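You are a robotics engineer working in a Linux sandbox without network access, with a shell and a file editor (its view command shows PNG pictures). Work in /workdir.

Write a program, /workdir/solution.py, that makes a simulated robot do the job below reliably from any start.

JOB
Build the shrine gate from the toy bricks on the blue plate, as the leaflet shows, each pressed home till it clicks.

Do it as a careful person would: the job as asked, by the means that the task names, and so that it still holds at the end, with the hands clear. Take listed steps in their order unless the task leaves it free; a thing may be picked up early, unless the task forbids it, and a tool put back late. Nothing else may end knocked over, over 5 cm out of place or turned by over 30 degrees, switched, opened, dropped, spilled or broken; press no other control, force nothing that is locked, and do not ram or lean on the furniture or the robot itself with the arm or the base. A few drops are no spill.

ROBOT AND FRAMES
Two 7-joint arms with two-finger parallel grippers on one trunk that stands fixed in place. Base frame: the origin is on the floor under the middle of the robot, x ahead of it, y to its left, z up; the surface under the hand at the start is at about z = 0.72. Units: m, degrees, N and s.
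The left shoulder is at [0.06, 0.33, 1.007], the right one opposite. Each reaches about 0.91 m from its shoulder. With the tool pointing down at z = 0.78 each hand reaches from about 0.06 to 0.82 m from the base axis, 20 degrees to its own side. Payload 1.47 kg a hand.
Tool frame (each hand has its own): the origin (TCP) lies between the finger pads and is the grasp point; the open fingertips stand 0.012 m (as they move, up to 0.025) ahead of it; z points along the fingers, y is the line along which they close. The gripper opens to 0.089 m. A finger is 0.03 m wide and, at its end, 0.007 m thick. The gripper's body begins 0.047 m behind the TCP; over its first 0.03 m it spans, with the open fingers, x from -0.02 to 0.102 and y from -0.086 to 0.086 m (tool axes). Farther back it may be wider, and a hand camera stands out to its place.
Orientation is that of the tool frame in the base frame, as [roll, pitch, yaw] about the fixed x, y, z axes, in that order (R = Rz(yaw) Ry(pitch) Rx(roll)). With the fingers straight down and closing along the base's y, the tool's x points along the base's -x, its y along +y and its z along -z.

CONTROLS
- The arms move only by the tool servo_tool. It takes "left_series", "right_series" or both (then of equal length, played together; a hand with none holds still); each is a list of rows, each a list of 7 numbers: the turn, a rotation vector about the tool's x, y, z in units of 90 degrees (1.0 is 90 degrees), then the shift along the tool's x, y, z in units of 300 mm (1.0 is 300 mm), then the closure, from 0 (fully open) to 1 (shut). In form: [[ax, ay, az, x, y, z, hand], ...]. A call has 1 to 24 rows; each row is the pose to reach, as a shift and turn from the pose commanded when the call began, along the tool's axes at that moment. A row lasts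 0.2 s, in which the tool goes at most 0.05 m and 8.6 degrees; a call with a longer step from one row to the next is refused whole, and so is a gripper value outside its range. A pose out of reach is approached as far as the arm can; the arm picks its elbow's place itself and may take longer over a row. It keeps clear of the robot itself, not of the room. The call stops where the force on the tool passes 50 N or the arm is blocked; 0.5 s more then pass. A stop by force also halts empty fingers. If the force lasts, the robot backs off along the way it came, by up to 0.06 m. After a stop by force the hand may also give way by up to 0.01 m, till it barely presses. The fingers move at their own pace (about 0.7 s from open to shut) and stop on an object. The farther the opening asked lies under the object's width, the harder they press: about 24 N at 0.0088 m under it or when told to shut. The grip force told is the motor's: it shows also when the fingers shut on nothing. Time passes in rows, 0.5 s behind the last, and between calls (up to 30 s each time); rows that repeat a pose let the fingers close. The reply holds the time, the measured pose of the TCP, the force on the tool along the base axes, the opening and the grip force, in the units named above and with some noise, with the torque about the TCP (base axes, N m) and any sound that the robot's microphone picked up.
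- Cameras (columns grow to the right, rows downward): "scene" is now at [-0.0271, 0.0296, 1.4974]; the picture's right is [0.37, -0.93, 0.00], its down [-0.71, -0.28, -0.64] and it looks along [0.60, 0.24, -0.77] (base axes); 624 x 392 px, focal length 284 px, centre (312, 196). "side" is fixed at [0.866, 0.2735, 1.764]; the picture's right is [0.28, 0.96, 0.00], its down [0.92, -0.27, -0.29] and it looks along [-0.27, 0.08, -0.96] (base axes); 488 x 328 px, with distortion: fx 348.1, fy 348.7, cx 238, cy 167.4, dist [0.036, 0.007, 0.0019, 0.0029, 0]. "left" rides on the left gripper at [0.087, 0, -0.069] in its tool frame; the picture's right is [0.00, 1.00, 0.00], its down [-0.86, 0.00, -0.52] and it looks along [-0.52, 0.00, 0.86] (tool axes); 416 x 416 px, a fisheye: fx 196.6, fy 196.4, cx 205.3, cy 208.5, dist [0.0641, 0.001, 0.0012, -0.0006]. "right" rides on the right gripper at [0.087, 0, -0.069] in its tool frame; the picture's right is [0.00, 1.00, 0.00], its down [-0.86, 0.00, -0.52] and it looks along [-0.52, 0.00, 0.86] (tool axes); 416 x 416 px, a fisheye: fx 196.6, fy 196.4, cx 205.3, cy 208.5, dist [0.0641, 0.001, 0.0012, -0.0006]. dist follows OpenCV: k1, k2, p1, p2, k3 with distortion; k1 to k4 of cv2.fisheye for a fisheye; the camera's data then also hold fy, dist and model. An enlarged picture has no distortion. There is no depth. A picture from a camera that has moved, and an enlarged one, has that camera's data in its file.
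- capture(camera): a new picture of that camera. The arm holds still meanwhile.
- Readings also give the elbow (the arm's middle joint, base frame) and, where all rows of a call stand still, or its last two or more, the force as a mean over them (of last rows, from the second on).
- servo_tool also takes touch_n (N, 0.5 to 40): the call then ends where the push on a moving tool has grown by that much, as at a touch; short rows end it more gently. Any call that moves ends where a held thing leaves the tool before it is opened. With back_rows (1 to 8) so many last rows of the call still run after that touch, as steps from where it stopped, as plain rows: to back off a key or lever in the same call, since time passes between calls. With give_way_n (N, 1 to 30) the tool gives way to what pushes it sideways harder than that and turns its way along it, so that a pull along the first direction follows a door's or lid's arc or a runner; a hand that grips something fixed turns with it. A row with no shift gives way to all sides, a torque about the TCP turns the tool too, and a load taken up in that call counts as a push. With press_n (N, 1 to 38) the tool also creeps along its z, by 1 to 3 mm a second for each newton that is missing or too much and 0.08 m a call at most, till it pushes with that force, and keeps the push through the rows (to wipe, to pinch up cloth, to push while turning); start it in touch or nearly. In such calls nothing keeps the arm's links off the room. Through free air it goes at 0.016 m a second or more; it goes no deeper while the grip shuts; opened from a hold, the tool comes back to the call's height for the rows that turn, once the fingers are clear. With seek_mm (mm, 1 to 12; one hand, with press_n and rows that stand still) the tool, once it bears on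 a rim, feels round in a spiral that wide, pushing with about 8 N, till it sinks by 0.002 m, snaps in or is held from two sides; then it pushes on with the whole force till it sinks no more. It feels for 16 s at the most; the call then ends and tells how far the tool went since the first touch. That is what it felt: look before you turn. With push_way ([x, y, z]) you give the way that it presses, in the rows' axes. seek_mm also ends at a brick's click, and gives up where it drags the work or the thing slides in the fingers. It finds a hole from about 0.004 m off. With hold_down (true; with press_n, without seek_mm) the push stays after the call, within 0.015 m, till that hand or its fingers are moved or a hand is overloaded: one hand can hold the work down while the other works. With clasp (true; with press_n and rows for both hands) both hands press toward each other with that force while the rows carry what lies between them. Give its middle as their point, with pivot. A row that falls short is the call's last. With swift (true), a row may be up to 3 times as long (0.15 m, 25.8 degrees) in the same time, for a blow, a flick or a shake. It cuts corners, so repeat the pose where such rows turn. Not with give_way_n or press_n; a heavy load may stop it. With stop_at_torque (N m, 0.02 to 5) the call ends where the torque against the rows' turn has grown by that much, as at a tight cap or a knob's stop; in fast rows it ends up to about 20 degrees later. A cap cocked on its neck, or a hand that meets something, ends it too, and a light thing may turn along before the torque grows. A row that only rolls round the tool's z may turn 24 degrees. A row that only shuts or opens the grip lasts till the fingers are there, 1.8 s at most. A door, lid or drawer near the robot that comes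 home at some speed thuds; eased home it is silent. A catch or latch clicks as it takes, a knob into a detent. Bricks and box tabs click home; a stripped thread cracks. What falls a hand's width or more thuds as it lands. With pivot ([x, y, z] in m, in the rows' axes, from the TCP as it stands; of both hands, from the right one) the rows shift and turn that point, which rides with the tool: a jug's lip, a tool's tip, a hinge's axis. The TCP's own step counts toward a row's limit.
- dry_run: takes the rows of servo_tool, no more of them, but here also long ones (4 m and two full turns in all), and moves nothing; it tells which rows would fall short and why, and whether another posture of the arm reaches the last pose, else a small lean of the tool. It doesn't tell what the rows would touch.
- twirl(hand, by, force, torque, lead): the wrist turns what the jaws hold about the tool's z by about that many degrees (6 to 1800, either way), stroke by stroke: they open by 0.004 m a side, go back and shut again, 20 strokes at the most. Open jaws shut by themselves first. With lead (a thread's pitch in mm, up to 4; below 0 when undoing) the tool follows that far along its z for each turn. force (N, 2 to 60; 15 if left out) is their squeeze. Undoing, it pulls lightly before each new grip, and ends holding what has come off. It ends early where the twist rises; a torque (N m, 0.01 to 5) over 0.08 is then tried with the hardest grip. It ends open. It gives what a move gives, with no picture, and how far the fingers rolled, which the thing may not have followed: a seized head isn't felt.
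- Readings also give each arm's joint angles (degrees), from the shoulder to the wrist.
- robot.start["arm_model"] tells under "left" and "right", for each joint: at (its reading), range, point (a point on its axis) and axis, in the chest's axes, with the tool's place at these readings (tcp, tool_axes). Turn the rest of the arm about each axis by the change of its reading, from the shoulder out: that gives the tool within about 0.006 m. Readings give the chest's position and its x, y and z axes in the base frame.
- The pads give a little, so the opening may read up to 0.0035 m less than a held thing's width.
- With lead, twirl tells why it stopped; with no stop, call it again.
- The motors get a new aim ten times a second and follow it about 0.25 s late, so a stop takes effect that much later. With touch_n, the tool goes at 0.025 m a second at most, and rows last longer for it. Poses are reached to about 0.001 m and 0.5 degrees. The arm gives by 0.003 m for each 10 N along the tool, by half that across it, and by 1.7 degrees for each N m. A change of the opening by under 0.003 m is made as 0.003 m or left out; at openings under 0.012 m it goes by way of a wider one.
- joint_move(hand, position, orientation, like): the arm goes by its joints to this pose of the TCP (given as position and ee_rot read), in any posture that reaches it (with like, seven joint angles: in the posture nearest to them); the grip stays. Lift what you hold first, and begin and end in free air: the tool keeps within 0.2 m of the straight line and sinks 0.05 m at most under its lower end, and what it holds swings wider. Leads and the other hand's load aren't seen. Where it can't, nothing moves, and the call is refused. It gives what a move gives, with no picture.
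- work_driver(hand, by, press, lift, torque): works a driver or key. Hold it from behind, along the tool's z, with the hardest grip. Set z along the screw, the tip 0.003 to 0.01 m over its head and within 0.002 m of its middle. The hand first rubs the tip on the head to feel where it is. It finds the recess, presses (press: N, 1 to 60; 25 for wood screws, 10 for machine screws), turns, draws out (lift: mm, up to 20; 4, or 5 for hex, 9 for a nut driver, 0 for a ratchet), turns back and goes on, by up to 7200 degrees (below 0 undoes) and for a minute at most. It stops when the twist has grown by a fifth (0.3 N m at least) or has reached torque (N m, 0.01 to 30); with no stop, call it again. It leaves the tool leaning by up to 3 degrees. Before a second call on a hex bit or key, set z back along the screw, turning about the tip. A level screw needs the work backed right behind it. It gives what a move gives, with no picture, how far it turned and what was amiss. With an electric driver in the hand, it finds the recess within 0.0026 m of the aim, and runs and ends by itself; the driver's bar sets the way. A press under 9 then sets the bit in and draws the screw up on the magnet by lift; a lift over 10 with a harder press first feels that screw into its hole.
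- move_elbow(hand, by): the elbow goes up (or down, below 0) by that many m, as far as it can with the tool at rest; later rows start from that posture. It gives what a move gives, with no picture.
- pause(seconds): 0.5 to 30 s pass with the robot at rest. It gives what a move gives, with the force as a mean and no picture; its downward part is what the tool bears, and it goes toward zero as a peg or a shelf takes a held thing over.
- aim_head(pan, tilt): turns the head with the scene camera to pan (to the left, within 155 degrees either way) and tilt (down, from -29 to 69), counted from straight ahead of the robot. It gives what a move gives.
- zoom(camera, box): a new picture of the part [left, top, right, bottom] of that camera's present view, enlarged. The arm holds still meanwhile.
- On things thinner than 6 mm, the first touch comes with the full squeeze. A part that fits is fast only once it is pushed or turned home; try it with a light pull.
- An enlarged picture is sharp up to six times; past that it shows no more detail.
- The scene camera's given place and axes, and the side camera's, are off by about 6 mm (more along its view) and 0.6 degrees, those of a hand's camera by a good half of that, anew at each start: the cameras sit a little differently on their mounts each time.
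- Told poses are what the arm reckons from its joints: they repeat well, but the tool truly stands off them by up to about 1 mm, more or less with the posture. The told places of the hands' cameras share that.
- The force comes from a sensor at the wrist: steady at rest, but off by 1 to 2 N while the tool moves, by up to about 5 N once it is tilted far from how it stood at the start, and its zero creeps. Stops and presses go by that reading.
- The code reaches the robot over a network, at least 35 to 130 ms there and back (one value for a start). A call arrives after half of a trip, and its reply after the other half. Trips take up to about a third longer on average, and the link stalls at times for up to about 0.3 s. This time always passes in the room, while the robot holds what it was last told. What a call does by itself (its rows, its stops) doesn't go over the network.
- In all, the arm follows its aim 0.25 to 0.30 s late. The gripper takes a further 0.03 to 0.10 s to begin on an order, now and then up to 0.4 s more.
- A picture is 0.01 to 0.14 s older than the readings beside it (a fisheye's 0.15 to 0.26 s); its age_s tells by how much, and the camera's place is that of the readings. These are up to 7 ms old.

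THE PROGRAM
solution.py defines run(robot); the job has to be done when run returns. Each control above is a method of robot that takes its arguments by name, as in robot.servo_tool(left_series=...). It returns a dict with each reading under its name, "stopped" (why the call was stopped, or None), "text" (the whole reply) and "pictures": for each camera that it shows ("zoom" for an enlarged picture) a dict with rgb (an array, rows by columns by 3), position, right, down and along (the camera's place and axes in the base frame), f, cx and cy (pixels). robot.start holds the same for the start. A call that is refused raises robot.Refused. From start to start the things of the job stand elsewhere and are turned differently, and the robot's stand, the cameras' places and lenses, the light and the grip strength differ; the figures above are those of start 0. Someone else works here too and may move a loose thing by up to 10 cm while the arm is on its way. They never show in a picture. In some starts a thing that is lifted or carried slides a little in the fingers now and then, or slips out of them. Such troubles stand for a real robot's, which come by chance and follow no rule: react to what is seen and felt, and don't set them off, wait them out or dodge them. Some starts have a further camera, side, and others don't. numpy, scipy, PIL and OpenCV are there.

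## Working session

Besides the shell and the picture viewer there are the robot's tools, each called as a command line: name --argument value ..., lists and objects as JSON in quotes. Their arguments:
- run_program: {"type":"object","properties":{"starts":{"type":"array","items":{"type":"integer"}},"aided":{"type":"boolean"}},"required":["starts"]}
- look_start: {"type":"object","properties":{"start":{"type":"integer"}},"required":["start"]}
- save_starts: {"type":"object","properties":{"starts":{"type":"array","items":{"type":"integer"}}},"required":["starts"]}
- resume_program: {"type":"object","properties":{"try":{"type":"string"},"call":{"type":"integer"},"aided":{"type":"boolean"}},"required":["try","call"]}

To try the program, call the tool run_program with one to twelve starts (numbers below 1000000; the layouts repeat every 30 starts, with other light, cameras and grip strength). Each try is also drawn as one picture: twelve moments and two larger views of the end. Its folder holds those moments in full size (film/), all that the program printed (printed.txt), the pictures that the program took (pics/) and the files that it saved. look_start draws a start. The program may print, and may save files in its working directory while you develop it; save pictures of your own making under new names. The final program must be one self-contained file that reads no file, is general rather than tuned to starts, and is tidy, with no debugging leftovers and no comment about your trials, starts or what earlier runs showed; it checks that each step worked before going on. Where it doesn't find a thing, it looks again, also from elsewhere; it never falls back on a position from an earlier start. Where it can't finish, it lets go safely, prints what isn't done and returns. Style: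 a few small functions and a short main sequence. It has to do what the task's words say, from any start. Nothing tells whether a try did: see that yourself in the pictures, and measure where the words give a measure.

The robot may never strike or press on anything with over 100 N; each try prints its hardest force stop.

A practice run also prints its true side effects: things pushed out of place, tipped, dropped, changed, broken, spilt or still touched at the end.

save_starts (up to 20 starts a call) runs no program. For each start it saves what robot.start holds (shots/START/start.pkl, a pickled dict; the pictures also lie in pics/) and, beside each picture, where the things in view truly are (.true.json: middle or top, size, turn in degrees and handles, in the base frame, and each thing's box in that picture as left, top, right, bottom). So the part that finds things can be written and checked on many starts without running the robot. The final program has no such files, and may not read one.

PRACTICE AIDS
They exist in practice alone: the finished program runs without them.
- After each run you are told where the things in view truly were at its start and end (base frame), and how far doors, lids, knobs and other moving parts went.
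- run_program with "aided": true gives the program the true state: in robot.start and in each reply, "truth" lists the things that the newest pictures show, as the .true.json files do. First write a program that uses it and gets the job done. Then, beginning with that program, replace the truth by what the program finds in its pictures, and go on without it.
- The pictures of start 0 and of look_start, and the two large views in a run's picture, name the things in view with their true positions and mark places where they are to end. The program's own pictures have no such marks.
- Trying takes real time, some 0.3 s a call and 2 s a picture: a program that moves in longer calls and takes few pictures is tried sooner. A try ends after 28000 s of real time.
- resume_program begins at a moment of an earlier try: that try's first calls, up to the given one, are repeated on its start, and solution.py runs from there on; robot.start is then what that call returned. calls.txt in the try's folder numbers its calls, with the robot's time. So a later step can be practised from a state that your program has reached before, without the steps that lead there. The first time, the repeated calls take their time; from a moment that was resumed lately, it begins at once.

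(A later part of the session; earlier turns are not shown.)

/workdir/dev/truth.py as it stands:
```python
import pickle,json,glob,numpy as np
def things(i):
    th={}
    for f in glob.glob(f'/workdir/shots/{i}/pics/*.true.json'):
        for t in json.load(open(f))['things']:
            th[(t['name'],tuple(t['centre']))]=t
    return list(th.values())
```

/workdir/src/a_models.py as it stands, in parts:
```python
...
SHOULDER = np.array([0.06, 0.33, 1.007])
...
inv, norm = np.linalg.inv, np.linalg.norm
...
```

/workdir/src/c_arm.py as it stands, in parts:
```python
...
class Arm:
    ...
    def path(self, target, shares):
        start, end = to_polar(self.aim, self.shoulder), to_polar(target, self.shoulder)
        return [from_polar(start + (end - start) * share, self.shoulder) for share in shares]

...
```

```bash
cd /workdir && cat src/e_plan.py src/f_build.py
```

```text
# ---------------------------------------------------------------- planning grasps and ways

PLAY = 0.010


@dataclass
class Grasp:
    """A pose of the tool and its opening for taking a piece, and how the piece then sits in the tool's frame."""
    piece: Piece
    tool: np.ndarray
    opening: float
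    held: Piece


@functools.cache
def hand(opening):
    return HAND_BULK + fingers(opening)


def cheapest(options, further_cost):
    """Of (cost, option) pairs, the option whose cost and further cost add up to least, or None."""
    least, best = np.inf, None
    for cost, option in sorted(options, key=lambda item: item[0]):
        if cost < least and (total := cost + further_cost(option)) < least:
            least, best = total, option
    return best


def clearance(tool, solids, points):
    local = apply(inv(tool), points[norm(points[:, :2] - tool[:2, 3], axis=1) < 0.2])
    return min((local @ planes[:, :3].T + planes[:, 3]).max(1).min(initial=1) for planes in solids)


def crowding(scene, tool, opening, others):
    """The cost of sliding the hand into that pose: infinite where it does not reach or would touch something."""
    if not reachable(tool):
        return np.inf
    points = apply(tool, hand(opening).points)
    room = scene.room_at(points).min()
    if points[:, 2].min() < TABLE + 0.0005 or room < -0.045:
        return np.inf
    gap = min(clearance(tool @ pose((0, 0, -back)), hand(opening).solids, others) for back in (0, 0.025, 0.05))
    cost = 1000 * max(0, 0.008 - gap) + 300 * max(0, 0.015 - room) + (to_polar(tool)[3] / (90 * DEG)) ** 4
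    return cost if gap > 0.002 else np.inf


def grasp_at(piece, spot, width, tip_height, roll=0.0, pitch=0.0):
    """A grasp across the y of a spot on the piece's lowest face, with the lowest fingertip that high over it."""
    opening, pivot = round(width + PLAY, 4), spot @ level(0, 0, tip_height + 0.0115) @ DOWN
    rolled, pitched = pose(turn=(roll, 0, 0)), pose(turn=(0, pitch, 0))
    down = (rolled @ pitched)[2, :3]
    lowest = abs(down) @ (0.0155, opening / 2 + 0.007, tip_length(opening))
    pitched = pitched @ pose((0, 0, (0.0115 - lowest) / down[2]))
    return Grasp(piece, pivot @ rolled @ pitched, opening, Piece(piece.kind, inv(pivot @ pitched) @ piece.pose))


def building_grasps(piece, step):
    """Upright grasps from which the piece can be pressed onto its seat, with the fingers off its neighbour."""
    kind = piece.kind
    tip_height = 0.001 if kind.height < BRICK else 0.005 if kind.sloped else 0.007
    alongs = [-0.006] if kind.sloped else [-0.002, 0.002] if step.beside else [0]
    for along, quarter in itertools.product(alongs, range(0, 4, 1 if kind.symmetry == 4 else 2)):
        yield grasp_at(piece, piece.pose @ level(0, 0, 0, quarter * np.pi / 2) @ level(along, 0, 0), kind.width, tip_height)


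def fetching_grasps(piece):
    """Grasps of a piece that lies anyhow, leaning if need be, as (cost, maker of the grasp)."""
    kind = piece.kind
    middle = piece.pose @ pose((0, 0, kind.size[2] / 2))
    for turn in sorted(CUBE_TURNS, key=lambda turn: -(middle @ turn)[2, 2])[:4]:
        long, wide, high = abs(kind.size @ turn[:3, :3])
        if wide > (kind.width + 0.001 if turn[2, 2] > 0.5 else FULL_OPENING - PLAY):
            continue
        tip_heights = {max(0.0015, high - 0.03), max(0.003, high - 0.02), max(0.003, high - 0.015)}
        rolls = spread(2 if high < BRICK else 22, 2) if piece.standing else spread(16, 8)
        for along, tip_height, roll, pitch in itertools.product(
                spread(max(0, long / 2 - 0.018), PITCH), tip_heights, rolls, range(-30, 61, 5)):
            spot = (along - 0.006 * kind.sloped * turn[0, 0], 0, -high / 2)
            cost = abs(pitch) / 10 + abs(roll) / 3 + 60 * abs(along) + 100 * tip_height
            yield cost, functools.partial(grasp_at, piece, middle @ turn @ pose(spot), wide, tip_height, roll * DEG, pitch * DEG)


@functools.cache
def ways_up(kind):
    """Rows of a cost and an up-direction in which a piece may be let go: on a face, or tilted so that it drops onto it."""
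    found = []
    for turn in CUBE_TURNS:
        long, _, high = abs(kind.size @ turn[:3, :3])
        for tilt in np.arange(0, np.arctan2(long, high) - 12 * DEG, 4 * DEG):
            cost = 12 * (1 - turn[2, 2]) + 300 * (high - kind.size[2]) + 5 * tilt
            found.append((cost, *apply(turn, (np.sin(tilt), 0, np.cos(tilt)))))
    return np.array(found)


def landing(held, opening):
    """The best way to set the held piece on the table, studs up if it can be done, as (cost, the tool's pose)."""
    ways = ways_up(held.kind)
    ups = ways[:, 1:] @ held.pose[:3, :3].T
    lowest, leans = (held.model.points @ ups.T).min(0), np.arccos(np.clip(-ups[:, 2], -1, 1))
    clear = ((hand(opening).points @ ups.T).min(0) > lowest + 0.0005) & (leans < 75 * DEG)
    best = np.argmin(ways[:, 0] + 2 * leans ** 2 + 100 * ~clear)
    turn = np.cross(ups[best], (0, 0, -1)) / np.sinc(leans[best] / np.pi)
    return ways[best, 0] + 2 * leans[best] ** 2 + 100 * ~clear[best], level(0, 0, TABLE - lowest[best]) @ DOWN @ pose(turn=turn)


def grasp_to_build(scene, pieces, step):
    """The best grasp of one of these pieces for building it in, or None."""
    options = [(10 * norm(piece.pose[:2, 3] - scene.base[:2, 3]), grasp)
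               for piece in pieces if piece.standing for grasp in building_grasps(piece, step)]
    return cheapest(options, lambda grasp: crowding(scene, grasp.tool, grasp.opening, scene.obstacles(but=grasp.piece)))


def grasp_to_fetch(scene, pieces):
    """The best grasp of one of these pieces for standing it in a better place, or None."""
    others = {piece: scene.obstacles(but=piece) for piece in pieces}

    def further_cost(make):
        grasp = make()
        cost = crowding(scene, grasp.tool, grasp.opening, others[grasp.piece])
        if cost == np.inf or clearance(np.eye(4), HAND_BULK.solids, grasp.held.model.points) < 0.004:
            return np.inf
        return cost + landing(grasp.held, grasp.opening)[0]

    make = cheapest([option for piece in pieces for option in fetching_grasps(piece)], further_cost)
    return make and make()


def free_spot(scene, held, opening, tool):
    """A pose of the tool that sets the held piece down, not far from the tool's present one, with room around it."""
    rest, others = landing(held, opening)[1], scene.obstacles()
    targets = np.array([level(*SHOULDER[:2], 0, bearing) @ level(radius, 0, 0, swivel) @ rest for radius, bearing, swivel
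                        in grid(np.arange(0.47, 0.66, 0.02), spread(51 * DEG, 3 * DEG), spread(120 * DEG, 30 * DEG))])
    outline = held.model.points[held.model.straight][::12]
    points = np.concatenate([apply(target, outline) for target in targets])
    tops, gaps = scene.gaps_at(points)
    cramped = (300 * np.maximum(0, 0.03 + 0.4 * (tops - TABLE) - gaps).max(0)
               + 150 * np.maximum(0, 0.08 - scene.room_at(points))).reshape(len(targets), -1).max(1)
    costs = cramped + 8 * norm(targets[:, :2, 3] - tool[:2, 3], axis=1) - targets[:, :3, 0] @ tool[:3, 0]
    target = cheapest(zip(costs, targets), lambda target: crowding(scene, target, opening, others))
    if target is None:
        raise Setback(f"there is no room to set the {held.kind.name} down")
    return target


def route(scene, start, end, load):
    """Poses that take the hand and its load over the pieces and round the leaflet, no higher than need be."""
    first, last = to_polar(start), to_polar(end)

    def swept(*legs):
        tools = [from_polar(polar) for leg in legs for polar in np.linspace(*leg, 12)]
        return np.concatenate([apply(tool, load) for tool in tools]), np.repeat([tool[2, 3] for tool in tools], len(load))

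    def height(leg):
        points, heights = swept(leg)
        tops, gaps = scene.gaps_at(points)
        return (np.where(gaps < 0.025, tops, TABLE + BRICK).max(0) + 0.02 - points[:, 2] + heights).max()

    def tightness(middle):
        rooms = scene.room_at(swept((first, middle), (middle, last))[0]).reshape(24, -1).min(1)
        return np.maximum(0, 0.03 - rooms).sum()

    middle = min((np.r_[(first + last)[:3] / 2 + (bulge, 0, 0), (first + share * (last - first))[3:]]
                  for bulge in (0, 0.03, 0.06) for share in (0.5, 0, 1)), key=tightness)
    heights = height((first, middle)), height((middle, last))
    for polar, least in ((first, heights[0]), (middle, max(heights)), (last, heights[1])):
        polar[2] = max(polar[2], least)
    stops = map(from_polar, (first, middle, last) if norm(2 * middle - first - last) > 0.004 else (first, last))
    return [stop for stop in stops if min(norm(stop - start), norm(stop - end)) > 0.004]

# ---------------------------------------------------------------- the job

LOOKOUTS = (((0.58, 24, 1.03), (0.58, 0, 1.03), (0.58, -24, 1.03)), ((0.52, 33, 1.07), (0.6, 7, 1.0), (0.52, -31, 1.07)))


class Builder:
    def __init__(self, robot):
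        self.robot, self.arm, self.scene = robot, Arm(robot, "left"), Scene()
        self.eye, self.held, self.opening, self.lookouts = Eye(robot, self.arm), None, FULL_OPENING, LOOKOUTS

    def get_ready(self):
        """Take the right arm out of the way and lift the left hand over the leaflet."""
        right = Arm(self.robot, "right")
        right.move(raised(right.tcp, 1.08 - right.tcp[2, 3]))
        polar = to_polar(right.aim, right.shoulder)
        right.move(from_polar(np.r_[polar[0], -6 * DEG, polar[2:]], right.shoulder))
        self.arm.move(raised(self.arm.tcp, 1.1 - self.arm.tcp[2, 3]))
        self.arm.move(from_polar((0.52, 15 * DEG, 1.1, 90 * DEG * np.sign(to_polar(self.arm.tcp)[3]), 0, 0)))

    def travel(self, target):
        """Go to a pose over everything on the table."""
        if self.scene.base is not None:
            load = (hand(self.opening) + self.held.model if self.held else hand(self.opening)).points[::3]
            for stop in route(self.scene, self.arm.aim, target, load):
                self.arm.move(stop)
        self.arm.move(target, settle=3)

    def overview(self, place=None):
        """Wide pictures from three lookouts, and enlarged ones of the table or of one place."""
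        views = []
        for radius, bearing, height in self.lookouts[0][::1 if azimuth(self.arm.tcp[:3, 3]) > 0 else -1]:
            self.travel(from_polar((radius, bearing * DEG, height, 0, 0, -12 * DEG)))
            if self.arm.closure:
                self.open(FULL_OPENING)
            area = (grid((0.46, 0.8), 0.33 + 0.5 * bearing * DEG + spread(0.18, 0.18), [TABLE]) if place is None
                    else place + grid((-0.09, 0.09), (-0.09, 0.09), [0]))
            views += [self.eye.wide(), self.eye.look_at(area, 0)]
        return views

    def calibrate(self):
        """Look at the base plate from far and near to learn how the camera really sits; then find the pieces."""
        views = self.overview()
        self.scene.find_base(views, 0)
        sightings, base = views[1::2], self.scene.base
        for swivel in (-70 * DEG, 70 * DEG):
            tool = from_polar((min(0.66, norm(base[:2, 3] - SHOULDER[:2])), azimuth(base[:3, 3]), 0.85, swivel, 0, 0))
            self.arm.move(tool, settle=2)
            self.arm.note(self.robot.move_elbow(hand="left", by=0.2))
            self.arm.move(tool, settle=2)
            sightings.append(self.eye.look_at(apply(base, BASE.model.points)))
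        fits = [(view, *match_freely([view], BASE.model, base)) for view in sightings]
        good = [(view, fit) for view, score, fit in fits if score > SURE]
        if len(good) < 3 or self.eye.calibrate(good, base) > 0.6:
            raise Setback("the pictures of the base plate do not agree")
        for view in views:
            view.pose = view.told @ self.eye.mount
        self.survey(views)

    def survey(self, views):
        """Find the base plate and the standing pieces, then look closely at whatever else has a missing piece's colour."""
        scene = self.scene
        scene.find_base(views)
        scene.find_pieces(views)
        for colour in COLOURS[2:6]:
            while kinds := [kind for kind in LOOSE_KINDS if kind.colour == colour and scene.lacking(kind)]:
                place = scene.trace_of(views[::2], colour)
                if place is None or not scene.add_fallen(self.overview(place), kinds):
                    break

    def open(self, opening):
        self.opening = opening
        self.arm.grip(opening)

    def check_hold(self):
        if self.arm.width < 0.004:
            name, self.held = self.held.kind.name, None
            raise Setback(f"the {name} is not in the fingers")

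    def pick(self, grasp):
        """Look at the piece from close by, take it and lift it."""
        arm, piece, stand = self.arm, grasp.piece, level(*grasp.piece.pose[:2, 3], TABLE)
        self.open(grasp.opening)
        self.travel(grasp.tool @ pose((0, 0, -0.05)))
        view = self.eye.look_at(piece.model.points, 25)
        view.blockers += self.scene.solids_near(piece.pose[:3, 3], but=piece)
        score, found = match_closely([view], piece.model.at(inv(stand)), stand, 0.006, spread(4 * DEG, 4 * DEG))
        if score < (SURE if piece.standing else LIKELY):
            raise Setback(f"the {piece.kind.name} is not where it was seen")
        tool = found @ inv(stand) @ grasp.tool
        arm.move(tool @ pose((0, 0, -0.03)))
        if arm.approach(tool, touch=4, stride=0.004) and norm(arm.tcp[:3, 3] - tool[:3, 3]) > 0.003:
            raise Setback("a finger met something on the way down")
        short = raised(tool, arm.tcp[2, 3] - tool[2, 3])
        arm.grip(0)
        self.scene.loose.remove(piece)
        self.held = Piece(piece.kind, inv(short) @ tool @ grasp.held.pose)
        self.check_hold()
        arm.move(raised(arm.aim, 0.05))
        self.check_hold()

    def put_down(self):
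        arm, held = self.arm, self.held
        tool = free_spot(self.scene, held, self.opening, arm.aim)
        self.travel(raised(tool, 0.035))
        self.check_hold()
        arm.approach(raised(tool, -0.003), touch=3.5)
        self.scene.loose.append(Piece(held.kind, arm.tcp @ held.pose).levelled())
        self.held = None
        self.open(self.opening)
        arm.move(arm.aim @ pose((0, 0, -0.05)))

    def fetch(self, step):
        """Get a piece for this step into the hand. First stand up what has fallen, and move what is too far or hemmed in."""
        scene = self.scene
        for _ in range(6):
            wanted = [piece for piece in scene.loose if piece.kind is step.kind]
            grasp = grasp_to_fetch(scene, [piece for piece in scene.loose if not piece.standing])
            if not grasp and (direct := grasp_to_build(scene, wanted, step)):
                return self.pick(direct)
            neighbours = [piece for piece in scene.loose if piece not in wanted and any(
                clearance(other.pose, other.kind.model.solids, piece.model.points) < 0.025 for other in wanted)]
            grasp = grasp or grasp_to_fetch(scene, wanted) or grasp_to_fetch(scene, neighbours)
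            if not grasp:
                break
            self.pick(grasp)
            self.put_down()
            if not grasp.piece.standing:
                self.survey(self.overview())
        raise Setback(f"no {step.kind.name} is in sight that can be gripped")

    def seating_pose(self, step):
        """The tool's pose that seats the held piece, the way round that keeps the fingers off its neighbour."""
        seat, count = self.scene.base @ step.seat, step.kind.symmetry
        tools = [seat @ level(0, 0, 0, 2 * np.pi * turn / count) @ inv(self.held.pose) for turn in range(count)]
        return min((tool for tool in tools if abs(tool[:3, 0] @ seat[:3, 0]) > 0.7), key=lambda tool:
                   abs(to_polar(tool)[3] - to_polar(self.arm.aim)[3]) - 3000 * step.beside * (inv(seat) @ tool)[0, 3])

    def sight(self, reach, *subjects):
        """Measure where the piece is in the fingers and where the gate stands, in a picture of it with each subject."""
        scene, model, tool = self.scene, self.held.model, self.arm.tcp
        self.check_hold()
        views = [self.eye.look_at(np.r_[apply(tool, model.points), apply(scene.base, subject.points)], 20)
                 for subject in subjects]
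        score, found = match_in_hand(views, model, tool)
        if score < LIKELY:
            raise Setback(f"the {self.held.kind.name} does not sit in the fingers as it should")
        self.held.pose = inv(tool) @ found @ self.held.pose
        for view in views:
            view.blockers += model.at(found).solids
        scene.follow_base(views, reach)

    def hover(self, step):
        """Bring the held piece close over its seat; tell whether it has touched the studs."""
        arm, scene = self.arm, self.scene
        self.travel(raised(self.seating_pose(step), 0.045))
        self.sight(0.008, scene.gate)
        tool = pose(scene.base[:3, 0] * np.sign(step.along) * 0.0012 * step.beside) @ self.seating_pose(step)
        arm.move(raised(tool, 0.03))
        touched = arm.approach(raised(tool, 0.009), touch=3.5, stride=0.003, settle=2)
        if touched:
            if arm.tcp[2, 3] > tool[2, 3] + 0.014:
                raise Setback(f"the {step.kind.name} met something over its seat")
            arm.move(raised(arm.aim, 0.004), settle=2)
        return touched

    def press_on(self, step, nudge=0.0, jam=np.inf):
        """Lower the held piece onto its seat and press. Where it only rests on the studs, lift it again and tell False."""
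        arm, tool = self.arm, self.seating_pose(step) @ pose((nudge, 0, 0))
        arm.move(raised(tool, 0.007))
        arm.approach(raised(tool, -0.002), touch=2, stride=0.001)
        self.check_hold()
        if arm.press(tool[2, 3], 31, jam):
            return True
        self.held.pose = pose((0, 0, arm.tcp[2, 3] - tool[2, 3] - STUD)) @ self.held.pose
        arm.move(raised(arm.aim, 0.004), settle=2)
        return False

    def set_on(self, step):
        """Press the held piece onto its studs, aiming anew after each miss.

        Once it has touched them the gate may hang on it, so it is then never carried off again.
        """
        touched = self.hover(step)
        for nudge in (0, 0, 0.0007, -0.0007, 0.0013, -0.0013):
            try:
                self.sight(0.002, self.scene.gate, step.kind.model.at(step.seat))
            except Setback:
                if touched and self.held:
                    break
                raise
            if self.press_on(step, nudge, jam=0.0038):
                return
            touched = True
        self.press_on(step)

    def tamp(self, step):
        """Press on the piece's top with the shut fingertips till it clicks; tell whether it is home."""
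        arm, kind, seat = self.arm, step.kind, self.scene.base @ step.seat
        yaw = yaw_of(seat) + np.pi * (seat[:3, 0] @ arm.aim[:3, 0] < 0)
        arm.grip(0)
        for share in (0, -1, 1, -1, 1, 0):
            along = -0.008 if kind.sloped else share * (kind.length - kind.width) / 3
            top = level(*apply(seat, (along, 0, kind.size[2] + tip_length(0))), yaw) @ DOWN
            self.travel(raised(top, 0.022))
            arm.approach(raised(top, -0.003), touch=2, stride=0.0015)
            arm.press(top[2, 3], 39)
            home = abs(arm.tcp[2, 3] - top[2, 3]) < 0.002
            arm.move(raised(top, 0.022))
            if home and arm.clicked:
                break
        return home

    def build_in(self, step):
        arm, scene = self.arm, self.scene
        if (piece := scene.on_seat(step)) and self.tamp(step):
            scene.loose.remove(piece)
        else:
            self.fetch(step)
            arm.clicked = False
            self.set_on(step)
            self.held = None
            self.open(self.opening)
            arm.move(raised(arm.aim, 0.045))
            if not arm.clicked and not self.tamp(step):
                raise Setback(f"the {step.kind.name} has not clicked home")
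        scene.built.append(step)
        arm.clicked = False

    def recover(self):
        """Empty the hand and look at the table anew, from other places than the last time."""
        self.lookouts = self.lookouts[::-1]
        if self.held and self.arm.width > 0.004:
            self.put_down()
        self.held = None
        self.survey(self.overview())

    def withdraw(self):
        """Leave the hand empty and well above the work."""
        with contextlib.suppress(Setback):
            if self.held:
                self.put_down()
        with contextlib.suppress(Setback):
            self.travel(from_polar((0.58, 0, 1.05, to_polar(self.arm.aim)[3], 0, 0)))


def persist(action, remedy, tries):
    """Do something; after a setback apply the remedy and do it again."""
    for attempt in range(tries):
        try:
            if attempt:
                remedy()
            return action()
        except Setback as setback:
            print(f"Setback: {setback}.")
    raise Setback(f"gave up after {tries} tries")


def run(robot):
    builder = Builder(robot)
    try:
        builder.get_ready()
        persist(builder.calibrate, builder.recover, 3)
        for step in LEAFLET:
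            persist(functools.partial(builder.build_in, step), builder.recover, 7)
        print("The shrine gate is built.")
    except Setback as setback:
        left = ", ".join(step.kind.name for step in LEAFLET if step not in builder.scene.built)
        print(f"Not done ({setback}). Still to be built in: {left}.")
    builder.withdraw()
```

```bash
cd /workdir && cat dev/debug.py dev/x_drop.py dev/press.py dev/show.sh dev/rep.py dev/t24.py
```

```text
# ======== debugging layer (development only)
import pickle as _pk, time as _tm, os as _os
np.set_printoptions(precision=2, suppress=True, linewidth=200)
_U = np.array([1e3] * 3 + [1 / DEG] * 3)
class _Proxy:
    def __init__(s, robot):
        s._r = robot; s.start = robot.start; s.Refused = robot.Refused; s.log = []; s.states = []; s.n = 0; s.truth = robot.start.get('truth'); s.time = 0
    def __getattr__(s, name):
        f = getattr(s._r, name)
        def call(**kw):
            r = f(**kw); s.n += 1; s.time = r.get('time', s.time)
            if r.get('pictures'): s.truth = r.get('truth')
            s.log.append((name, kw, r)); s.states.append(_state()); return r
        return call
_P = None; _B = None; _step = None
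_KINDS = [BASE, *LOOSE_KINDS]
def _state():
    b = _B
    if b is None or not hasattr(b, 'eye'): return None
    pc = lambda p: p and (_KINDS.index(p.kind), p.pose.copy())
    return dict(base=b.scene.base, built=len(b.scene.built), loose=[pc(p) for p in b.scene.loose], room=b.scene.room, held=pc(b.held), mount=b.eye.mount, closure=b.arm.closure, opening=b.opening)
_init = Builder.__init__
def _dinit(s, robot):
    global _B
    _B = s; _init(s, robot)
Builder.__init__ = _dinit
def _resume(robot, folder, call, state_at=None):
    start, log, states = _pk.load(open(f'/workdir/{folder}/log.pkl', 'rb'))
    now = robot.start; robot.start = start; b = Builder(robot)
    b.arm.note(now if 'left_position' in now else [r for _, _, r in log[:call] if 'left_position' in r][-1]); b.arm.aim = b.arm.tcp
    st = states[(state_at or call) - 1]; pc = lambda p: p and Piece(_KINDS[p[0]], p[1])
    b.scene.base, b.scene.built, b.scene.loose, b.scene.room = st['base'], LEAFLET[:st['built']], [pc(p) for p in st['loose']], st['room']
    b.held, b.eye.mount, b.arm.closure = pc(st['held']), st['mount'], st['closure']; b.opening = st['opening']
    robot.log, robot.states, robot.n = log[:call], states[:call], call
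    return b
def _say(*a): print(f'[{_P.n} {_P.time:.0f}s]', *a)
def _draw(view, model, M, tag):
    im = cv2.resize(view.rgb.astype(np.uint8), None, fx=2, fy=2, interpolation=cv2.INTER_CUBIC)
    seen, px, n = view.edges(model.at(M))
    for u in px * 2 + .5: cv2.circle(im, tuple(u.round().astype(int)), 1, (0, 255, 0), -1)
    cv2.imwrite(f'ov_{_P.n:03d}_{tag}.jpg', im[..., ::-1])
_support = support
_last = []
def support(views, model, M):
    q = _support(views, model, M)
    _last.append(int(q * 100))
    return q
_polish = polish
def polish(views, model, fit, slack, anchor=None):
    n = len(_last); q, M = _polish(views, model, fit, slack, anchor); del _last[n:]
    _last.append(f'P{q * 100:.0f}'); _draw(views[-1], model, M, 'h' if anchor is not None else 'b'); return q, M
_bf = best_fit
def best_fit(*a):
    n = len(_last); r = _bf(*a); del _last[n:]; _last.append(int(r[0] * 100)); return r
_send = Arm.send
def _dsend(s, poses, **o):
    _send(s, poses, **o); r = _P.log[-1][2]
    if o or s.stopped or r.get('heard') or len(poses) == 1:
        off = ''
        if getattr(_B, "held", None) and _step and _B.scene.base is not None:
            seat = _B.scene.base @ _step.seat; e = inv(seat) @ s.tcp @ _B.held.pose
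            if norm(e[:3, 3]) < 0.03: off = f'off {e[:3, 3] * 1e3} tilt {e[:2, 2] / DEG} yaw {wrap(4 * yaw_of(e)) / 4 / DEG:.1f}'
        _say('   ', o.get('touch_n', 'L' * len(o)), 'z=%.4f' % s.tcp[2, 3], off, 'F', s.force, 'w', s.width, (s.stopped or '').split(':')[-1][:22], r.get('heard') or '')
Arm.send = _dsend
def _wrap(cls, name, post=None, pre=None):
    f = getattr(cls, name)
    def g(s, *a, **k):
        _last.clear(); c = pre(s, *a) if pre else None; t = _tm.process_time()
        try: r = f(s, *a, **k)
        except Setback as e:
            if post: _say(name, 'FAILED', e, _last)
            raise
        if post: _say(name, post(s, c, r, *a), _last, 'cpu %.1f' % (_tm.process_time() - t))
        return r
    setattr(cls, name, g)
_wrap(Eye, 'calibrate', lambda s, c, r, *a: f'rms {r:.2f} {vector_of(s.mount) * _U}')
_wrap(Scene, 'find_base', lambda s, c, r, *a: f'{s.base[:3, 3] * 1e3} {yaw_of(s.base) / DEG:.1f}')
_PU = [1e3, 1 / DEG, 1e3, 1 / DEG, 1 / DEG, 1 / DEG]
def _pp(p): return f"{p.kind.name.replace(' ', '')}({p.pose[0, 3]:.3f},{p.pose[1, 3]:.3f}," + (f"{yaw_of(p.pose) / DEG:.0f})" if p.standing else f"z{p.pose[2, 3]:.3f},up{p.pose[2, :3]})")
_wrap(Scene, 'find_pieces', lambda s, c, r, *a: ' '.join(map(_pp, s.loose)))
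_wrap(Scene, 'trace_of', lambda s, c, r, v, col: f'{col} {r}')
def _fallen(s, c, r, views, kinds):
    if r:
        print('fallen', _P.n, _pp(s.loose[-1]), max(_last))
        for k in (1, 3, 5): _draw(views[k], s.loose[-1].kind.model, s.loose[-1].pose, f'fallen{k}')
    m = max(_last, default=0); _last.clear(); return f'{r} {m}'
_wrap(Scene, 'add_fallen', _fallen)
_wrap(Builder, 'pick', lambda s, c, r, g: f'w {s.arm.width}',
      lambda s, g: _say('PICK', _pp(g.piece), 'polar', to_polar(g.tool) * _PU, 'open', g.opening))
_wrap(Builder, 'sight', lambda s, c, r, *a: f'held {vector_of(s.held.pose @ inv(c[0])) * _U} base {vector_of(inv(c[1]) @ s.scene.base) * _U}',
      lambda s, *a: (s.held.pose.copy(), s.scene.base.copy()))
_wrap(Builder, 'tamp', lambda s, c, r, *a: (print('tamp', len(s.scene.built), _P.n, r, 'clicks', c, s.arm.clicked), r)[1], lambda s, *a: s.arm.clicked)
_wrap(Builder, 'press_on', lambda s, c, r, *a: r or print('miss', len(s.scene.built), _P.n))
def _pre_build(s, st):
    global _step
    _step = st; _say('==== STEP', LEAFLET.index(st), st.kind.name)
_wrap(Builder, 'build_in', None, _pre_build)
_wrap(Builder, 'put_down', lambda s, c, r, *a: f'{s.scene.loose[-1].pose[:2, 3] * 1e3} polar {to_polar(s.arm.tcp) * _PU}')
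_wrap(Builder, 'recover', None, lambda s: print('  recover at', _P.n, 'step', len(s.scene.built)))
_run = run
def run(robot):
    global _P
    _P = _Proxy(robot)
    import sys as _sys
    _o = _sys.stdout; _sys.stdout = open('dbg.txt', 'w', buffering=1)
    try: _run(_P)
    finally:
        _pk.dump((_P.start, _P.log, _P.states), open('log.pkl', 'wb')); _say('end; cpu %.0f' % _tm.process_time())
        _sys.stdout = _o; print(''.join(l[:110].rstrip() + '\n' for l in open('dbg.txt') if not l.startswith('[')), end='')

_rng = None; _dropped = set(); _plan = None
_pick0 = Builder.pick
def _pick1(s, grasp):
    global _rng, _plan
    _pick0(s, grasp)
    if _rng is None:
        _rng = np.random.default_rng(int(s.scene.base[0, 3] * 1e5) + _SEED); _plan = {int(_rng.choice(c)) for c in _GROUPS}
    k = len(s.scene.built)
    if k in _plan and k not in _dropped and s.held.kind is LEAFLET[k].kind:
        _dropped.add(k)
        if _rng.random() < _OVER:
            off = _rng.uniform(-1, 1, 2) * (0.03, 0.03)
            t = pose((*off, _rng.uniform(0.04, 0.07))) @ s.seating_pose(LEAFLET[k]); s.travel(t); how = f'over the gate {off * 1e3}'
            s.arm.grip(0.06); s.arm.send([s.arm.aim] * 4); s.arm.grip(0)
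        else:
            p = to_polar(s.arm.aim); p[0] = np.clip(p[0], 0.5, 0.62); p[1] = np.sign(p[1]) * max(abs(p[1]), 20 * DEG); p[2] = 0.88; p[3] = 0
            s.travel(from_polar(p)); q = p.copy(); q[5] = -_rng.uniform(45, 65) * DEG; q[2] = _rng.uniform(0.84, 0.9); how = 'tilted'
            s.arm.move(from_polar(q)); s.arm.grip(0.06); s.arm.send([s.arm.aim] * 4); s.arm.grip(0); s.arm.move(from_polar(p))
        print('DROP', k, _P.n, how)
        s.check_hold()
Builder.pick = _pick1
_SEED, _OVER, _GROUPS = 0, 0.6, ((2, 3, 4, 5), (6, 10), (7, 8, 9), (11, 12, 13))
_fal0 = Scene.add_fallen
def _fal1(s, views, kinds):
    r = _fal0(s, views, kinds)
    for t in _P.truth or []:
        if t.get('tilt') and 'leaflet' not in t['name'] and 'mallet' not in t['name']: print('   truly', t['name'][:22], t['centre'], t['tilt'])
    return r
Scene.add_fallen = _fal1
import sys,re
for f in sys.argv[1:]:
    print('##',f);cur=''
    for l in open(f'runs/{f}/dbg.txt'):
        if 'STEP' in l: st=l.split('STEP')[1].split()[0]
        m=re.search(r'\]\s+(\S*) z=(\S+) off \[\s*(\S+)\s+(\S+)\s+(\S+?)\s*\] tilt \[\s*(\S+)\s+(\S+?)\s*\] yaw (\S+) F \[(\S+), (\S+), (\S+)\]',l)
        if not m: continue
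        k=m.group(1);v=[float(x) for x in m.groups()[1:]]
        if k=='2':
            if cur: print(cur)
            cur=f's{st:>2} ({v[1]:.1f},{v[2]:.1f}) z{v[3]:.1f}:'
        elif k=='L':
            cur+=f' {v[9]:.0f}@{v[3]:.1f}'+('*' if 'click' in l else '')+(f'[{v[7]:.0f},{v[8]:.0f}]' if abs(v[7])+abs(v[8])>3 else '')
    print(cur)
show () 
{ 
    awk -v a=$2 -v b=$3 '{ if (match($0,/^\[[0-9]+/)) n=substr($0,2,RLENGTH-1)+0; if (n>=a && n<=b) print }' runs/$1/dbg.txt | cut -c1-${4:-190}
}
import sys;sys.path.insert(0,'/workdir/dev')
from t3 import *
U=np.array([1e3]*3+[1/DEG]*3)
KINDS=[BASE,*LOOSE_KINDS]
pal=np.array([(200,170,110),(0,0,255),(255,0,0),(255,255,0),(0,0,0),(130,130,130),(255,255,255)],np.uint8)
T=lambda r:pose(r['left_position'],Rotation.from_euler('xyz',r['left_ee_rot'],degrees=True).as_rotvec())
class Run:
    def __init__(s,name):
        d=pickle.load(open(f'/workdir/runs/{name}/log.pkl','rb'));s.start,s.log=d[:2];s.states=d[2] if len(d)>2 else None
    def reading(s,call): return [r for _,_,r in s.log[:call] if 'left_position' in r][-1]
    def view(s,call,mount=None):
        r=s.reading(call);mount=s.states[-1]['mount'] if mount is None else mount
        return View(list(s.log[call-1][2]['pictures'].values())[0],mount,(GRIPPER_BODY+fingers(r['left_gripper_width'])).at(T(r)).solids)
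    def survey(s,call,mount=None,n=3):
        idx=[i+1 for i in range(call) if s.log[i][0]=='capture'][-n:]
        return [s.view(j,mount) for i in idx for j in (i,i+1)]
    def scene(s,call):
        st=s.states[call-1];sc=Scene();sc.base,sc.built,sc.room=st['base'],LEAFLET[:st['built']],st['room']
        sc.loose=[Piece(KINDS[k],p) for k,p in st['loose']];sc.held=st['held'] and Piece(KINDS[st['held'][0]],st['held'][1]);return sc
def cmap(vs): return pal[np.vectorize(COLOURS.index)(colour_map(vs))][::-1,::-1]
def draw(v,items,k=2):
    im=cv2.resize(v.rgb.astype(np.uint8),None,fx=k,fy=k,interpolation=cv2.INTER_CUBIC)
    for m,M in items:
        seen,px,n=v.edges(m.at(M))
        for u in px*k+(k-1)/2: cv2.circle(im,tuple(u.round().astype(int)),1 if k>1 else 0,(0,255,0),-1)
    return im
def save(ims,cols,out='/workdir/dev/m1.png'):
    h=max(i.shape[0] for i in ims);w=max(i.shape[1] for i in ims);M=np.zeros((h*-(-len(ims)//cols),w*cols,3),np.uint8)
    for k,i in enumerate(ims): M[k//cols*h:,k%cols*w:][:i.shape[0],:i.shape[1]]=i
    cv2.imwrite(out,M[...,::-1])
from rep import *
def joints(tool):
    wrist = tool[:3, 3] - 0.247 * tool[:3, 2] - SHOULDER
    across = wrist - tool[:3, 2] * (wrist @ tool[:3, 2])
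    w=wrist - 0.076 * across / norm(across);d=norm(w);u=w/d
    a=(d*d+0.2977**2-0.351**2)/(2*d);up=np.array([0,0,1])-u*u[2];up/=norm(up)
    return SHOULDER+u*a+up*np.sqrt(max(0,0.2977**2-a*a)),SHOULDER+w,d
for name in sys.argv[1:]:
    R=Run(name);lf=[t for t in R.start['truth'] if 'leaf' in t['name']][0];L=level(*lf['centre'][:2],0,lf['yaw']*DEG)
    rows=[]
    for i,(n,k,r) in enumerate(R.log):
        if n!='servo_tool' or 'left_series' not in k: continue
        t=T(r);e,w,d=joints(t);lean=np.degrees(np.arccos(-t[2,2].clip(-1,1)))
        pts=np.linspace(r['left_elbow'],w,30);loc=apply(inv(L),pts);ok=(abs(loc[:,0])<0.24)&(abs(loc[:,1])<0.1)
        low=loc[ok,2].min() if ok.any() else 9
        if lean>20 and low<1.09 or 'blocked' in (r['stopped'] or ''):
            print(name,i+1,'lean %.0f d %.3f'%(lean,d),'elbow err',(e-r['left_elbow'])*1e3,'wrist',apply(inv(L),w)*1e3,'elb',apply(inv(L),r['left_elbow'])*1e3,(r['stopped'] or '')[30:70])
        rows.append((*(e-r['left_elbow'])*1e3,low*1e3))
    rows=np.array(rows[25:]);print(name,'elbow err z: mean %.0f max %.0f; lowest over leaflet %.0f'%(rows[:,2].mean(),rows[:,2].max(),rows[:,3].min()),lf['yaw'])
```

```bash
cd /workdir && cat dev/t11.py dev/t19.py dev/slips.py dev/heard.py; ls runs | tail -30
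```

```text
import sys;sys.path.insert(0,'dev')
from t3 import *
from multiprocessing import Pool
PU=np.array([1e3,1/DEG,1e3,1/DEG,1/DEG,1/DEG])
def scene_of(i):
    sc=Scene();big=np.zeros((len(MAP_X),len(MAP_Y)),bool)
    for t in things(i):
        M=level(*t['centre'][:2],TABLE,t['yaw']*DEG);k=[v for n,v in NAMES.items() if n in t['name']]
        if 'blue' in t['name']: sc.base=M
        elif k: sc.loose.append(Piece(k[0],M))
        else: big|=(abs(apply(inv(M),CELLS)[:,:2])<np.array(t['size'][:2])/2).all(1).reshape(big.shape)
    sc.room=(ndimage.distance_transform_edt(~big)-ndimage.distance_transform_edt(big))*CELL
    return sc
def f(i):
    sc=scene_of(i);out=[];t0=time.process_time();minroom=1
    for step in LEAFLET:
        for _ in range(4):
            wanted=[p for p in sc.loose if p.kind is step.kind]
            g=grasp_to_build(sc,wanted,step)
            if g: break
            nb=[p for p in sc.loose if p not in wanted and any(clearance(o.pose,o.kind.model.solids,p.model.points)<0.025 for o in wanted)]
            g=grasp_to_fetch(sc,wanted) or grasp_to_fetch(sc,nb)
            if not g: return i,out,'FAIL',step.kind.name
            sc.loose.remove(g.piece);T=free_spot(sc,g.held,g.opening,g.tool);P=Piece(g.piece.kind,T@g.held.pose)
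            sc.loose.append(P.levelled());a,b=to_polar(g.tool)*PU,to_polar(T)*PU
            out.append(f"{g.piece.kind.name.split()[1]} r{a[0]:.0f} sw{a[3]:.0f} ({a[4]:.0f},{a[5]:.0f})>r{b[0]:.0f} t{np.degrees(np.arccos(min(1,P.pose[2,2]))):.0f}")
        else: return i,out,'LOOP'
        minroom=min(minroom,sc.room_at(apply(g.tool,hand(g.opening).points)).min())
        sc.loose.remove(g.piece);sc.built.append(step)
    return i,'; '.join(out),round(minroom*1e3),round(time.process_time()-t0)
if __name__=='__main__':
    with Pool(2) as p:
        for r in p.imap(f,range(30)): print(*r,flush=True)
from rep import *
rows=[]
for name in sys.argv[1:]:
    R=Run(name)
    for i,(n,k,r) in enumerate(R.log):
        st=R.states[i]
        if k.get('touch_n')==2 and st and st['held']:
            step=LEAFLET[st['built']];seat=st['base']@step.seat;held=st['held'][1]
            out=[]
            for j in (i-4,i-1,i,i+1,i+2):
                rr=R.log[j][2]
                if 'left_position' not in rr: rr=R.reading(j+1)
                p=(T(rr)@held)[:3,3]-seat[:3,3];az=azimuth(seat[:3,3])
                out.append(apply(level(0,0,0,-az),p)*1e3)
            rows.append(np.ravel(out))
rows=np.array(rows);print(len(rows))
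for j,nm in enumerate(('hover','+7','touch','5N','10N')):
    print(nm,'mean',rows[:,3*j:3*j+3].mean(0),'sd',rows[:,3*j:3*j+3].std(0))
print('touch-(+7)',(rows[:,6:9]-rows[:,3:6]).mean(0),(rows[:,6:9]-rows[:,3:6]).std(0))
print('5N-touch',(rows[:,9:12]-rows[:,6:9]).mean(0),(rows[:,9:12]-rows[:,6:9]).std(0))
from rep import *
import glob,os
for d in sorted(sum([glob.glob('/workdir/runs/'+a) for a in sys.argv[1:]],[])):
    if not os.path.exists(d+'/log.pkl'): continue
    try: R=Run(os.path.basename(d))
    except Exception as e: continue
    pshut=False;w=None;t0=0;n0=0;picks=0
    for i,(n,k,r) in enumerate(R.log):
        if 'left_gripper_width' not in r: continue
        rows=k.get('left_series');shut=rows is not None and rows[-1][6]>0.99
        ww=r['left_gripper_width']
        if shut and ww>0.01 and (w is None or not pshut): t0=r['time'];n0=i;picks+=1;p0=r['left_position']
        if w is not None and w>0.01 and pshut and ww<0.005 and (shut or rows is None):
            tr=[x['truth'] for _,_,x in R.log[i:i+14] if x.get('truth') and x.get('pictures')]
            odd={(t['name'][:18],t['tilt'],round(t['centre'][2],3)) for T_ in tr for t in T_ if t['tilt']>5 and 'brick' in t['name']+'brick'*('building' in t['name']) }
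            print(os.path.basename(d),'call',i+1,'pick',picks,'after %.1fs'%(r['time']-t0),'z %.3f'%r['left_position'][2],'moved %.3f'%norm(np.subtract(r['left_position'],p0)[:2]),odd or '')
        w=ww
        if rows is not None: pshut=shut
    print('  ',os.path.basename(d),'picks',picks)
import pickle,sys
for name in sys.argv[1:]:
    start,log,states=pickle.load(open(f'/workdir/runs/{name}/log.pkl','rb'))
    print(name,' '.join(f"{i+1}:s{states[i]['built']}:{r['heard']}" for i,(n,k,r) in enumerate(log) if r.get('heard')))
013_start0
014_start0
015_start0
016_start0
016_start4
016_start7
017_start1
017_start12
017_start15
017_start23
017_start4
017_start7
018_start0
018_start1
018_start4
018_start7
019_start1
019_start2
019_start3
019_start4
019_start5
019_start6
020_start1
020_start5
021_start1
022_start1
023_start2
023_start3
023_start8
023_start9
```

```bash
cd /workdir && cp -r src dev/src_v3 && python3 dev/press.py 020_start1 020_start5 023_start3 | cut -c1-150; cd dev; python3 t24.py 023_start2 023_start3 023_start8 023_start9 2>&1 | grep -E "blocked|elbow err z" | cut -c1-200 | head -30; python3 - <<'E'
from t3 import *
for i in range(30):
    t=[t for t in things(i) if 'leaf' in t['name']][0]
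    p=np.array(t['centre'])-SHOULDER
    print(i,'r %.3f az %.0f yaw %.0f'%(norm(p[:2]),np.degrees(np.arctan2(p[1],p[0])),t['yaw']),t['size'],t['centre'],end=' | ' if i%2==0 else '\n')
E
```

```text
## 020_start1
s 0 (0.1,-0.4) z3.2: 5@3.0 9@2.4 11@-0.3*[2,1] 0@-0.3
s 1 (0.1,0.0) z3.2: 4@2.9 10@2.7 10@-0.2* 1@0.0
s 2 (0.0,-0.7) z3.8: 4@3.3 9@2.8 12@0.1* 0@0.2
s 3 (-0.3,0.5) z4.2: 4@2.4 12@2.0[-3,-0] 13@-0.5* 1@-0.3
s 4 (-0.3,0.1) z3.4: 4@3.3 9@2.9 11@0.2* 0@0.2
s 5 (0.1,0.6) z4.1: 5@3.9 9@3.6 12@0.6* 0@0.6
s 6 (-0.2,-0.4) z3.7: 4@3.6 9@3.3 15@3.2 20@3.0 21@-0.1* -0@-0.1
s 7 (-0.1,-0.4) z3.7: 5@3.7 9@3.5 16@3.5 21@3.4[-2,-1] 25@3.2 22@-2.7* 0@-2.9
s 8 (-0.0,-0.5) z3.5: 4@2.3 10@2.1 10@-0.6* 0@-0.4
s 9 (0.1,-0.1) z4.0: 5@4.0 10@3.9 16@3.9 0@4.0
s 9 (-0.6,0.3) z3.0: 5@3.0 10@2.6 11@-0.2* 1@-0.2
s10 (-0.2,0.1) z4.1: 5@4.0 9@3.8 14@3.7 21@3.6 26@3.4[-4,-0] 29@3.1 0@3.2
s11 (-0.2,0.1) z3.5: 5@3.4 10@3.2 14@3.0 20@2.8 21@-0.4* 0@-0.4
s12 (0.1,-0.1) z4.2: 4@3.7 8@3.2 9@0.4* 0@0.5
s13 (-0.2,0.2) z3.6: 5@3.4 10@2.8 12@0.0* 0@0.1
## 020_start5
s 0 (-0.0,-0.1) z2.9: 5@2.6 8@0.4 15@-0.7* 0@-0.6
s 1 (0.0,-0.1) z3.0: 5@2.8 10@2.5 11@-0.1* 0@-0.1
s 2 (0.1,-0.4) z3.2: 5@3.0 10@2.3 12@-0.2* 0@-0.1
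s 3 (0.5,0.3) z3.6: 5@3.3 11@3.3 18@3.3 16@-1.5* 0@-1.4
s 4 (0.1,-0.4) z3.5: 5@3.5 10@3.7 16@3.7 20@3.3 19@-2.1* 1@-2.1
s 5 (-0.6,-0.0) z3.5: 5@3.3 10@2.8 12@0.1* 1@0.3
s 6 (0.5,-0.2) z3.5: 5@3.3 10@3.1 16@2.9 18@0.3 26@-0.5* 1@-0.2
s 7 (0.1,-0.5) z3.2: 5@3.0 10@2.6 13@-0.2* 0@-0.1
s 8 (-0.2,-0.7) z3.2: 4@2.9 10@2.6 11@-0.6* 1@-0.6
s 9 (-0.2,0.4) z3.0: 5@3.0 10@2.9 17@2.7 22@2.6 27@2.4 3@-3.2* 3@-3.2
s10 (-0.1,-0.5) z3.3: 5@3.1 10@3.0 15@2.8 22@2.8 27@2.6 28@-0.9 0@-0.8
s11 (0.1,0.0) z3.8: 5@3.6 10@3.4 16@3.2 22@2.9 22@-0.4* 1@-0.2
s12 (-0.1,-0.3) z3.3: 5@2.8 9@1.8 14@-0.0 21@-0.5* 0@-0.2
s13 (-0.1,0.4) z3.4: 4@3.2 10@2.9 11@0.2* 0@0.3
## 023_start3
s 0 (-0.1,-0.1) z3.2: 5@3.0 10@2.7 11@-0.1* 1@0.1
s 1 (-0.4,0.5) z4.1: 5@3.2 11@2.5 12@-0.4* 0@-0.3
s 2 (-0.4,-0.3) z3.4: 5@3.3 10@3.0 10@-0.0* 1@0.1
s 3 (0.6,0.1) z3.1: 6@2.8 10@2.3 11@-0.3* 0@-0.3
s 4 (0.2,0.4) z3.4: 4@3.2 9@2.9 11@-0.1* 1@-0.1
s 5 (0.0,-0.0) z3.1: 5@3.0 10@2.6 11@0.0*[3,0] 0@0.0
s 6 (0.1,-0.5) z4.1: 5@3.8 10@3.7 16@3.6 20@2.7 17@-3.7*[4,1] 1@-3.5
s 7 (-0.1,-0.4) z3.6: 5@3.4 10@3.0 12@-0.1* 1@-0.0
s 8 (0.1,0.2) z3.7: 6@3.5 10@3.2 12@0.4* 1@0.5
s 9 (-0.2,0.4) z4.5: 5@3.6 10@2.8 12@-0.1* 0@-0.1
s10 (0.4,-0.3) z4.8: 4@4.4 10@4.6 14@4.4 -1@4.9
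s10 (0.1,-0.0) z3.5: 6@3.4 10@3.4 15@3.3 19@2.3 23@0.2 30@-0.0 0@0.1Traceback (most recent call last):
  File "<stdin>", line 1, in <module>
  File "/workdir/dev/t3.py", line 2, in <module>
    exec(''.join(open(f'src/{f}.py').read() for f in ('a_models','b_vision','c_arm','d_scene','e_plan')))
         ~~~~~~~^^^^^^^^^^^^^^^^^^^^^^^^^^^^^^^^^^^^^^^^^^^^^^^^^^^^^^^^^^^^^^^^^^^^^^^^^^^^^^^^^^^^^^^^
  File "/workdir/dev/t3.py", line 2, in <genexpr>
    exec(''.join(open(f'src/{f}.py').read() for f in ('a_models','b_vision','c_arm','d_scene','e_plan')))
                 ~~~~^^^^^^^^^^^^^^^
FileNotFoundError: [Errno 2] No such file or directory: 'src/a_models.py'
```

```bash
cd /workdir; python3 dev/t24.py 023_start2 023_start3 023_start8 023_start9 017_start15 2>&1 | grep -E "blocked|elbow err z|Error" | cut -c1-200 | head -30; python3 - <<'E'
import sys;sys.path.insert(0,'dev')
from t3 import *
for i in range(30):
    t=[t for t in things(i) if 'leaf' in t['name']][0]
    p=np.array(t['centre'])-SHOULDER
    print(i,'r %.3f az %.0f yaw %.0f'%(norm(p[:2]),np.degrees(np.arctan2(p[1],p[0])),t['yaw']),end=' | ' if i%5<4 else '\n')
print(t)
E
```

```text
023_start2 417 lean 57 d 0.627 elbow err [ 15.98 -27.88   5.46] wrist [ 123.58 -239.6   981.89] elb [ -83.56   29.67 1072.  ]  the arm was blocked (forearm on somethi
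023_start2 440 lean 58 d 0.627 elbow err [ 16.53 -28.32   5.97] wrist [ 125.41 -236.96  976.44] elb [ -81.93   31.   1069.8 ]  the arm was blocked (forearm on somethi
023_start2 479 lean 58 d 0.631 elbow err [ 10.07 -16.93   1.28] wrist [ 126.81 -241.42  972.88] elb [ -90.55   19.68 1064.1 ]  the arm was blocked (forearm on somethi
023_start2 elbow err z: mean 1 max 13; lowest over leaflet 1023 76.0
023_start3 181 lean 51 d 0.383 elbow err [ 2.55 -5.5   0.4 ] wrist [-131.26  -20.35  952.  ] elb [-162.09  174.9  1242.  ]  the arm was blocked; the commanded pose
023_start3 258 lean 47 d 0.307 elbow err [-0.51 -1.61  0.25] wrist [-135.98   53.3  1023.43] elb [-182.78  271.77 1293.  ]  the arm was blocked (forearm on somethi
023_start3 elbow err z: mean 1 max 8; lowest over leaflet 952 100.0
023_start8 elbow err z: mean 3 max 107; lowest over leaflet 869 102.0
023_start9 elbow err z: mean 1 max 17; lowest over leaflet 969 79.0
017_start15 35 lean 3 d 0.500 elbow err [-0.78  5.51  0.45] wrist [-234.58   83.05 1043.24] elb [  26.79  227.61 1226.9 ] the arm was blocked (forearm on somethin
017_start15 64 lean 3 d 0.499 elbow err [  6.94 -66.37  10.07] wrist [-234.92   85.8  1037.59] elb [  58.95  164.03 1215.8 ] the arm was blocked (forearm on somethin
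017_start15 95 lean 3 d 0.500 elbow err [ 0.04  1.34 -0.47] wrist [-234.2    83.67 1042.73] elb [  29.21  224.27 1228.  ] the arm was blocked (forearm on somethin
017_start15 124 lean 2 d 0.501 elbow err [-0.69 10.7   0.26] wrist [-235.59   82.33 1042.19] elb [  23.89  231.83 1226.  ] the arm was blocked (forearm on somethin
017_start15 153 lean 3 d 0.499 elbow err [  6.2  -58.97   8.51] wrist [-234.92   84.82 1037.07] elb [  55.21  170.07 1216.9 ] the arm was blocked (forearm on somethin
017_start15 184 lean 3 d 0.499 elbow err [  7.1  -72.68  12.49] wrist [-234.51   84.48 1036.96] elb [  61.35  157.55 1213.  ] the arm was blocked (forearm on somethin
017_start15 elbow err z: mean 4 max 14; lowest over leaflet 1035 158.0
0 r 0.401 az 38 yaw 91 | 1 r 0.321 az 25 yaw 106 | 2 r 0.375 az 40 yaw 76 | 3 r 0.406 az 40 yaw 100 | 4 r 0.384 az 24 yaw 91
5 r 0.266 az 24 yaw 94 | 6 r 0.364 az 45 yaw 92 | 7 r 0.337 az 18 yaw 91 | 8 r 0.349 az 33 yaw 102 | 9 r 0.309 az 26 yaw 79
10 r 0.371 az 41 yaw 92 | 11 r 0.333 az 24 yaw 101 | 12 r 0.267 az 11 yaw 87 | 13 r 0.372 az 39 yaw 97 | 14 r 0.311 az 36 yaw 88
15 r 0.378 az 35 yaw 158 | 16 r 0.317 az 31 yaw 87 | Traceback (most recent call last):
  File "<stdin>", line 4, in <module>
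IndexError: list index out of range
```

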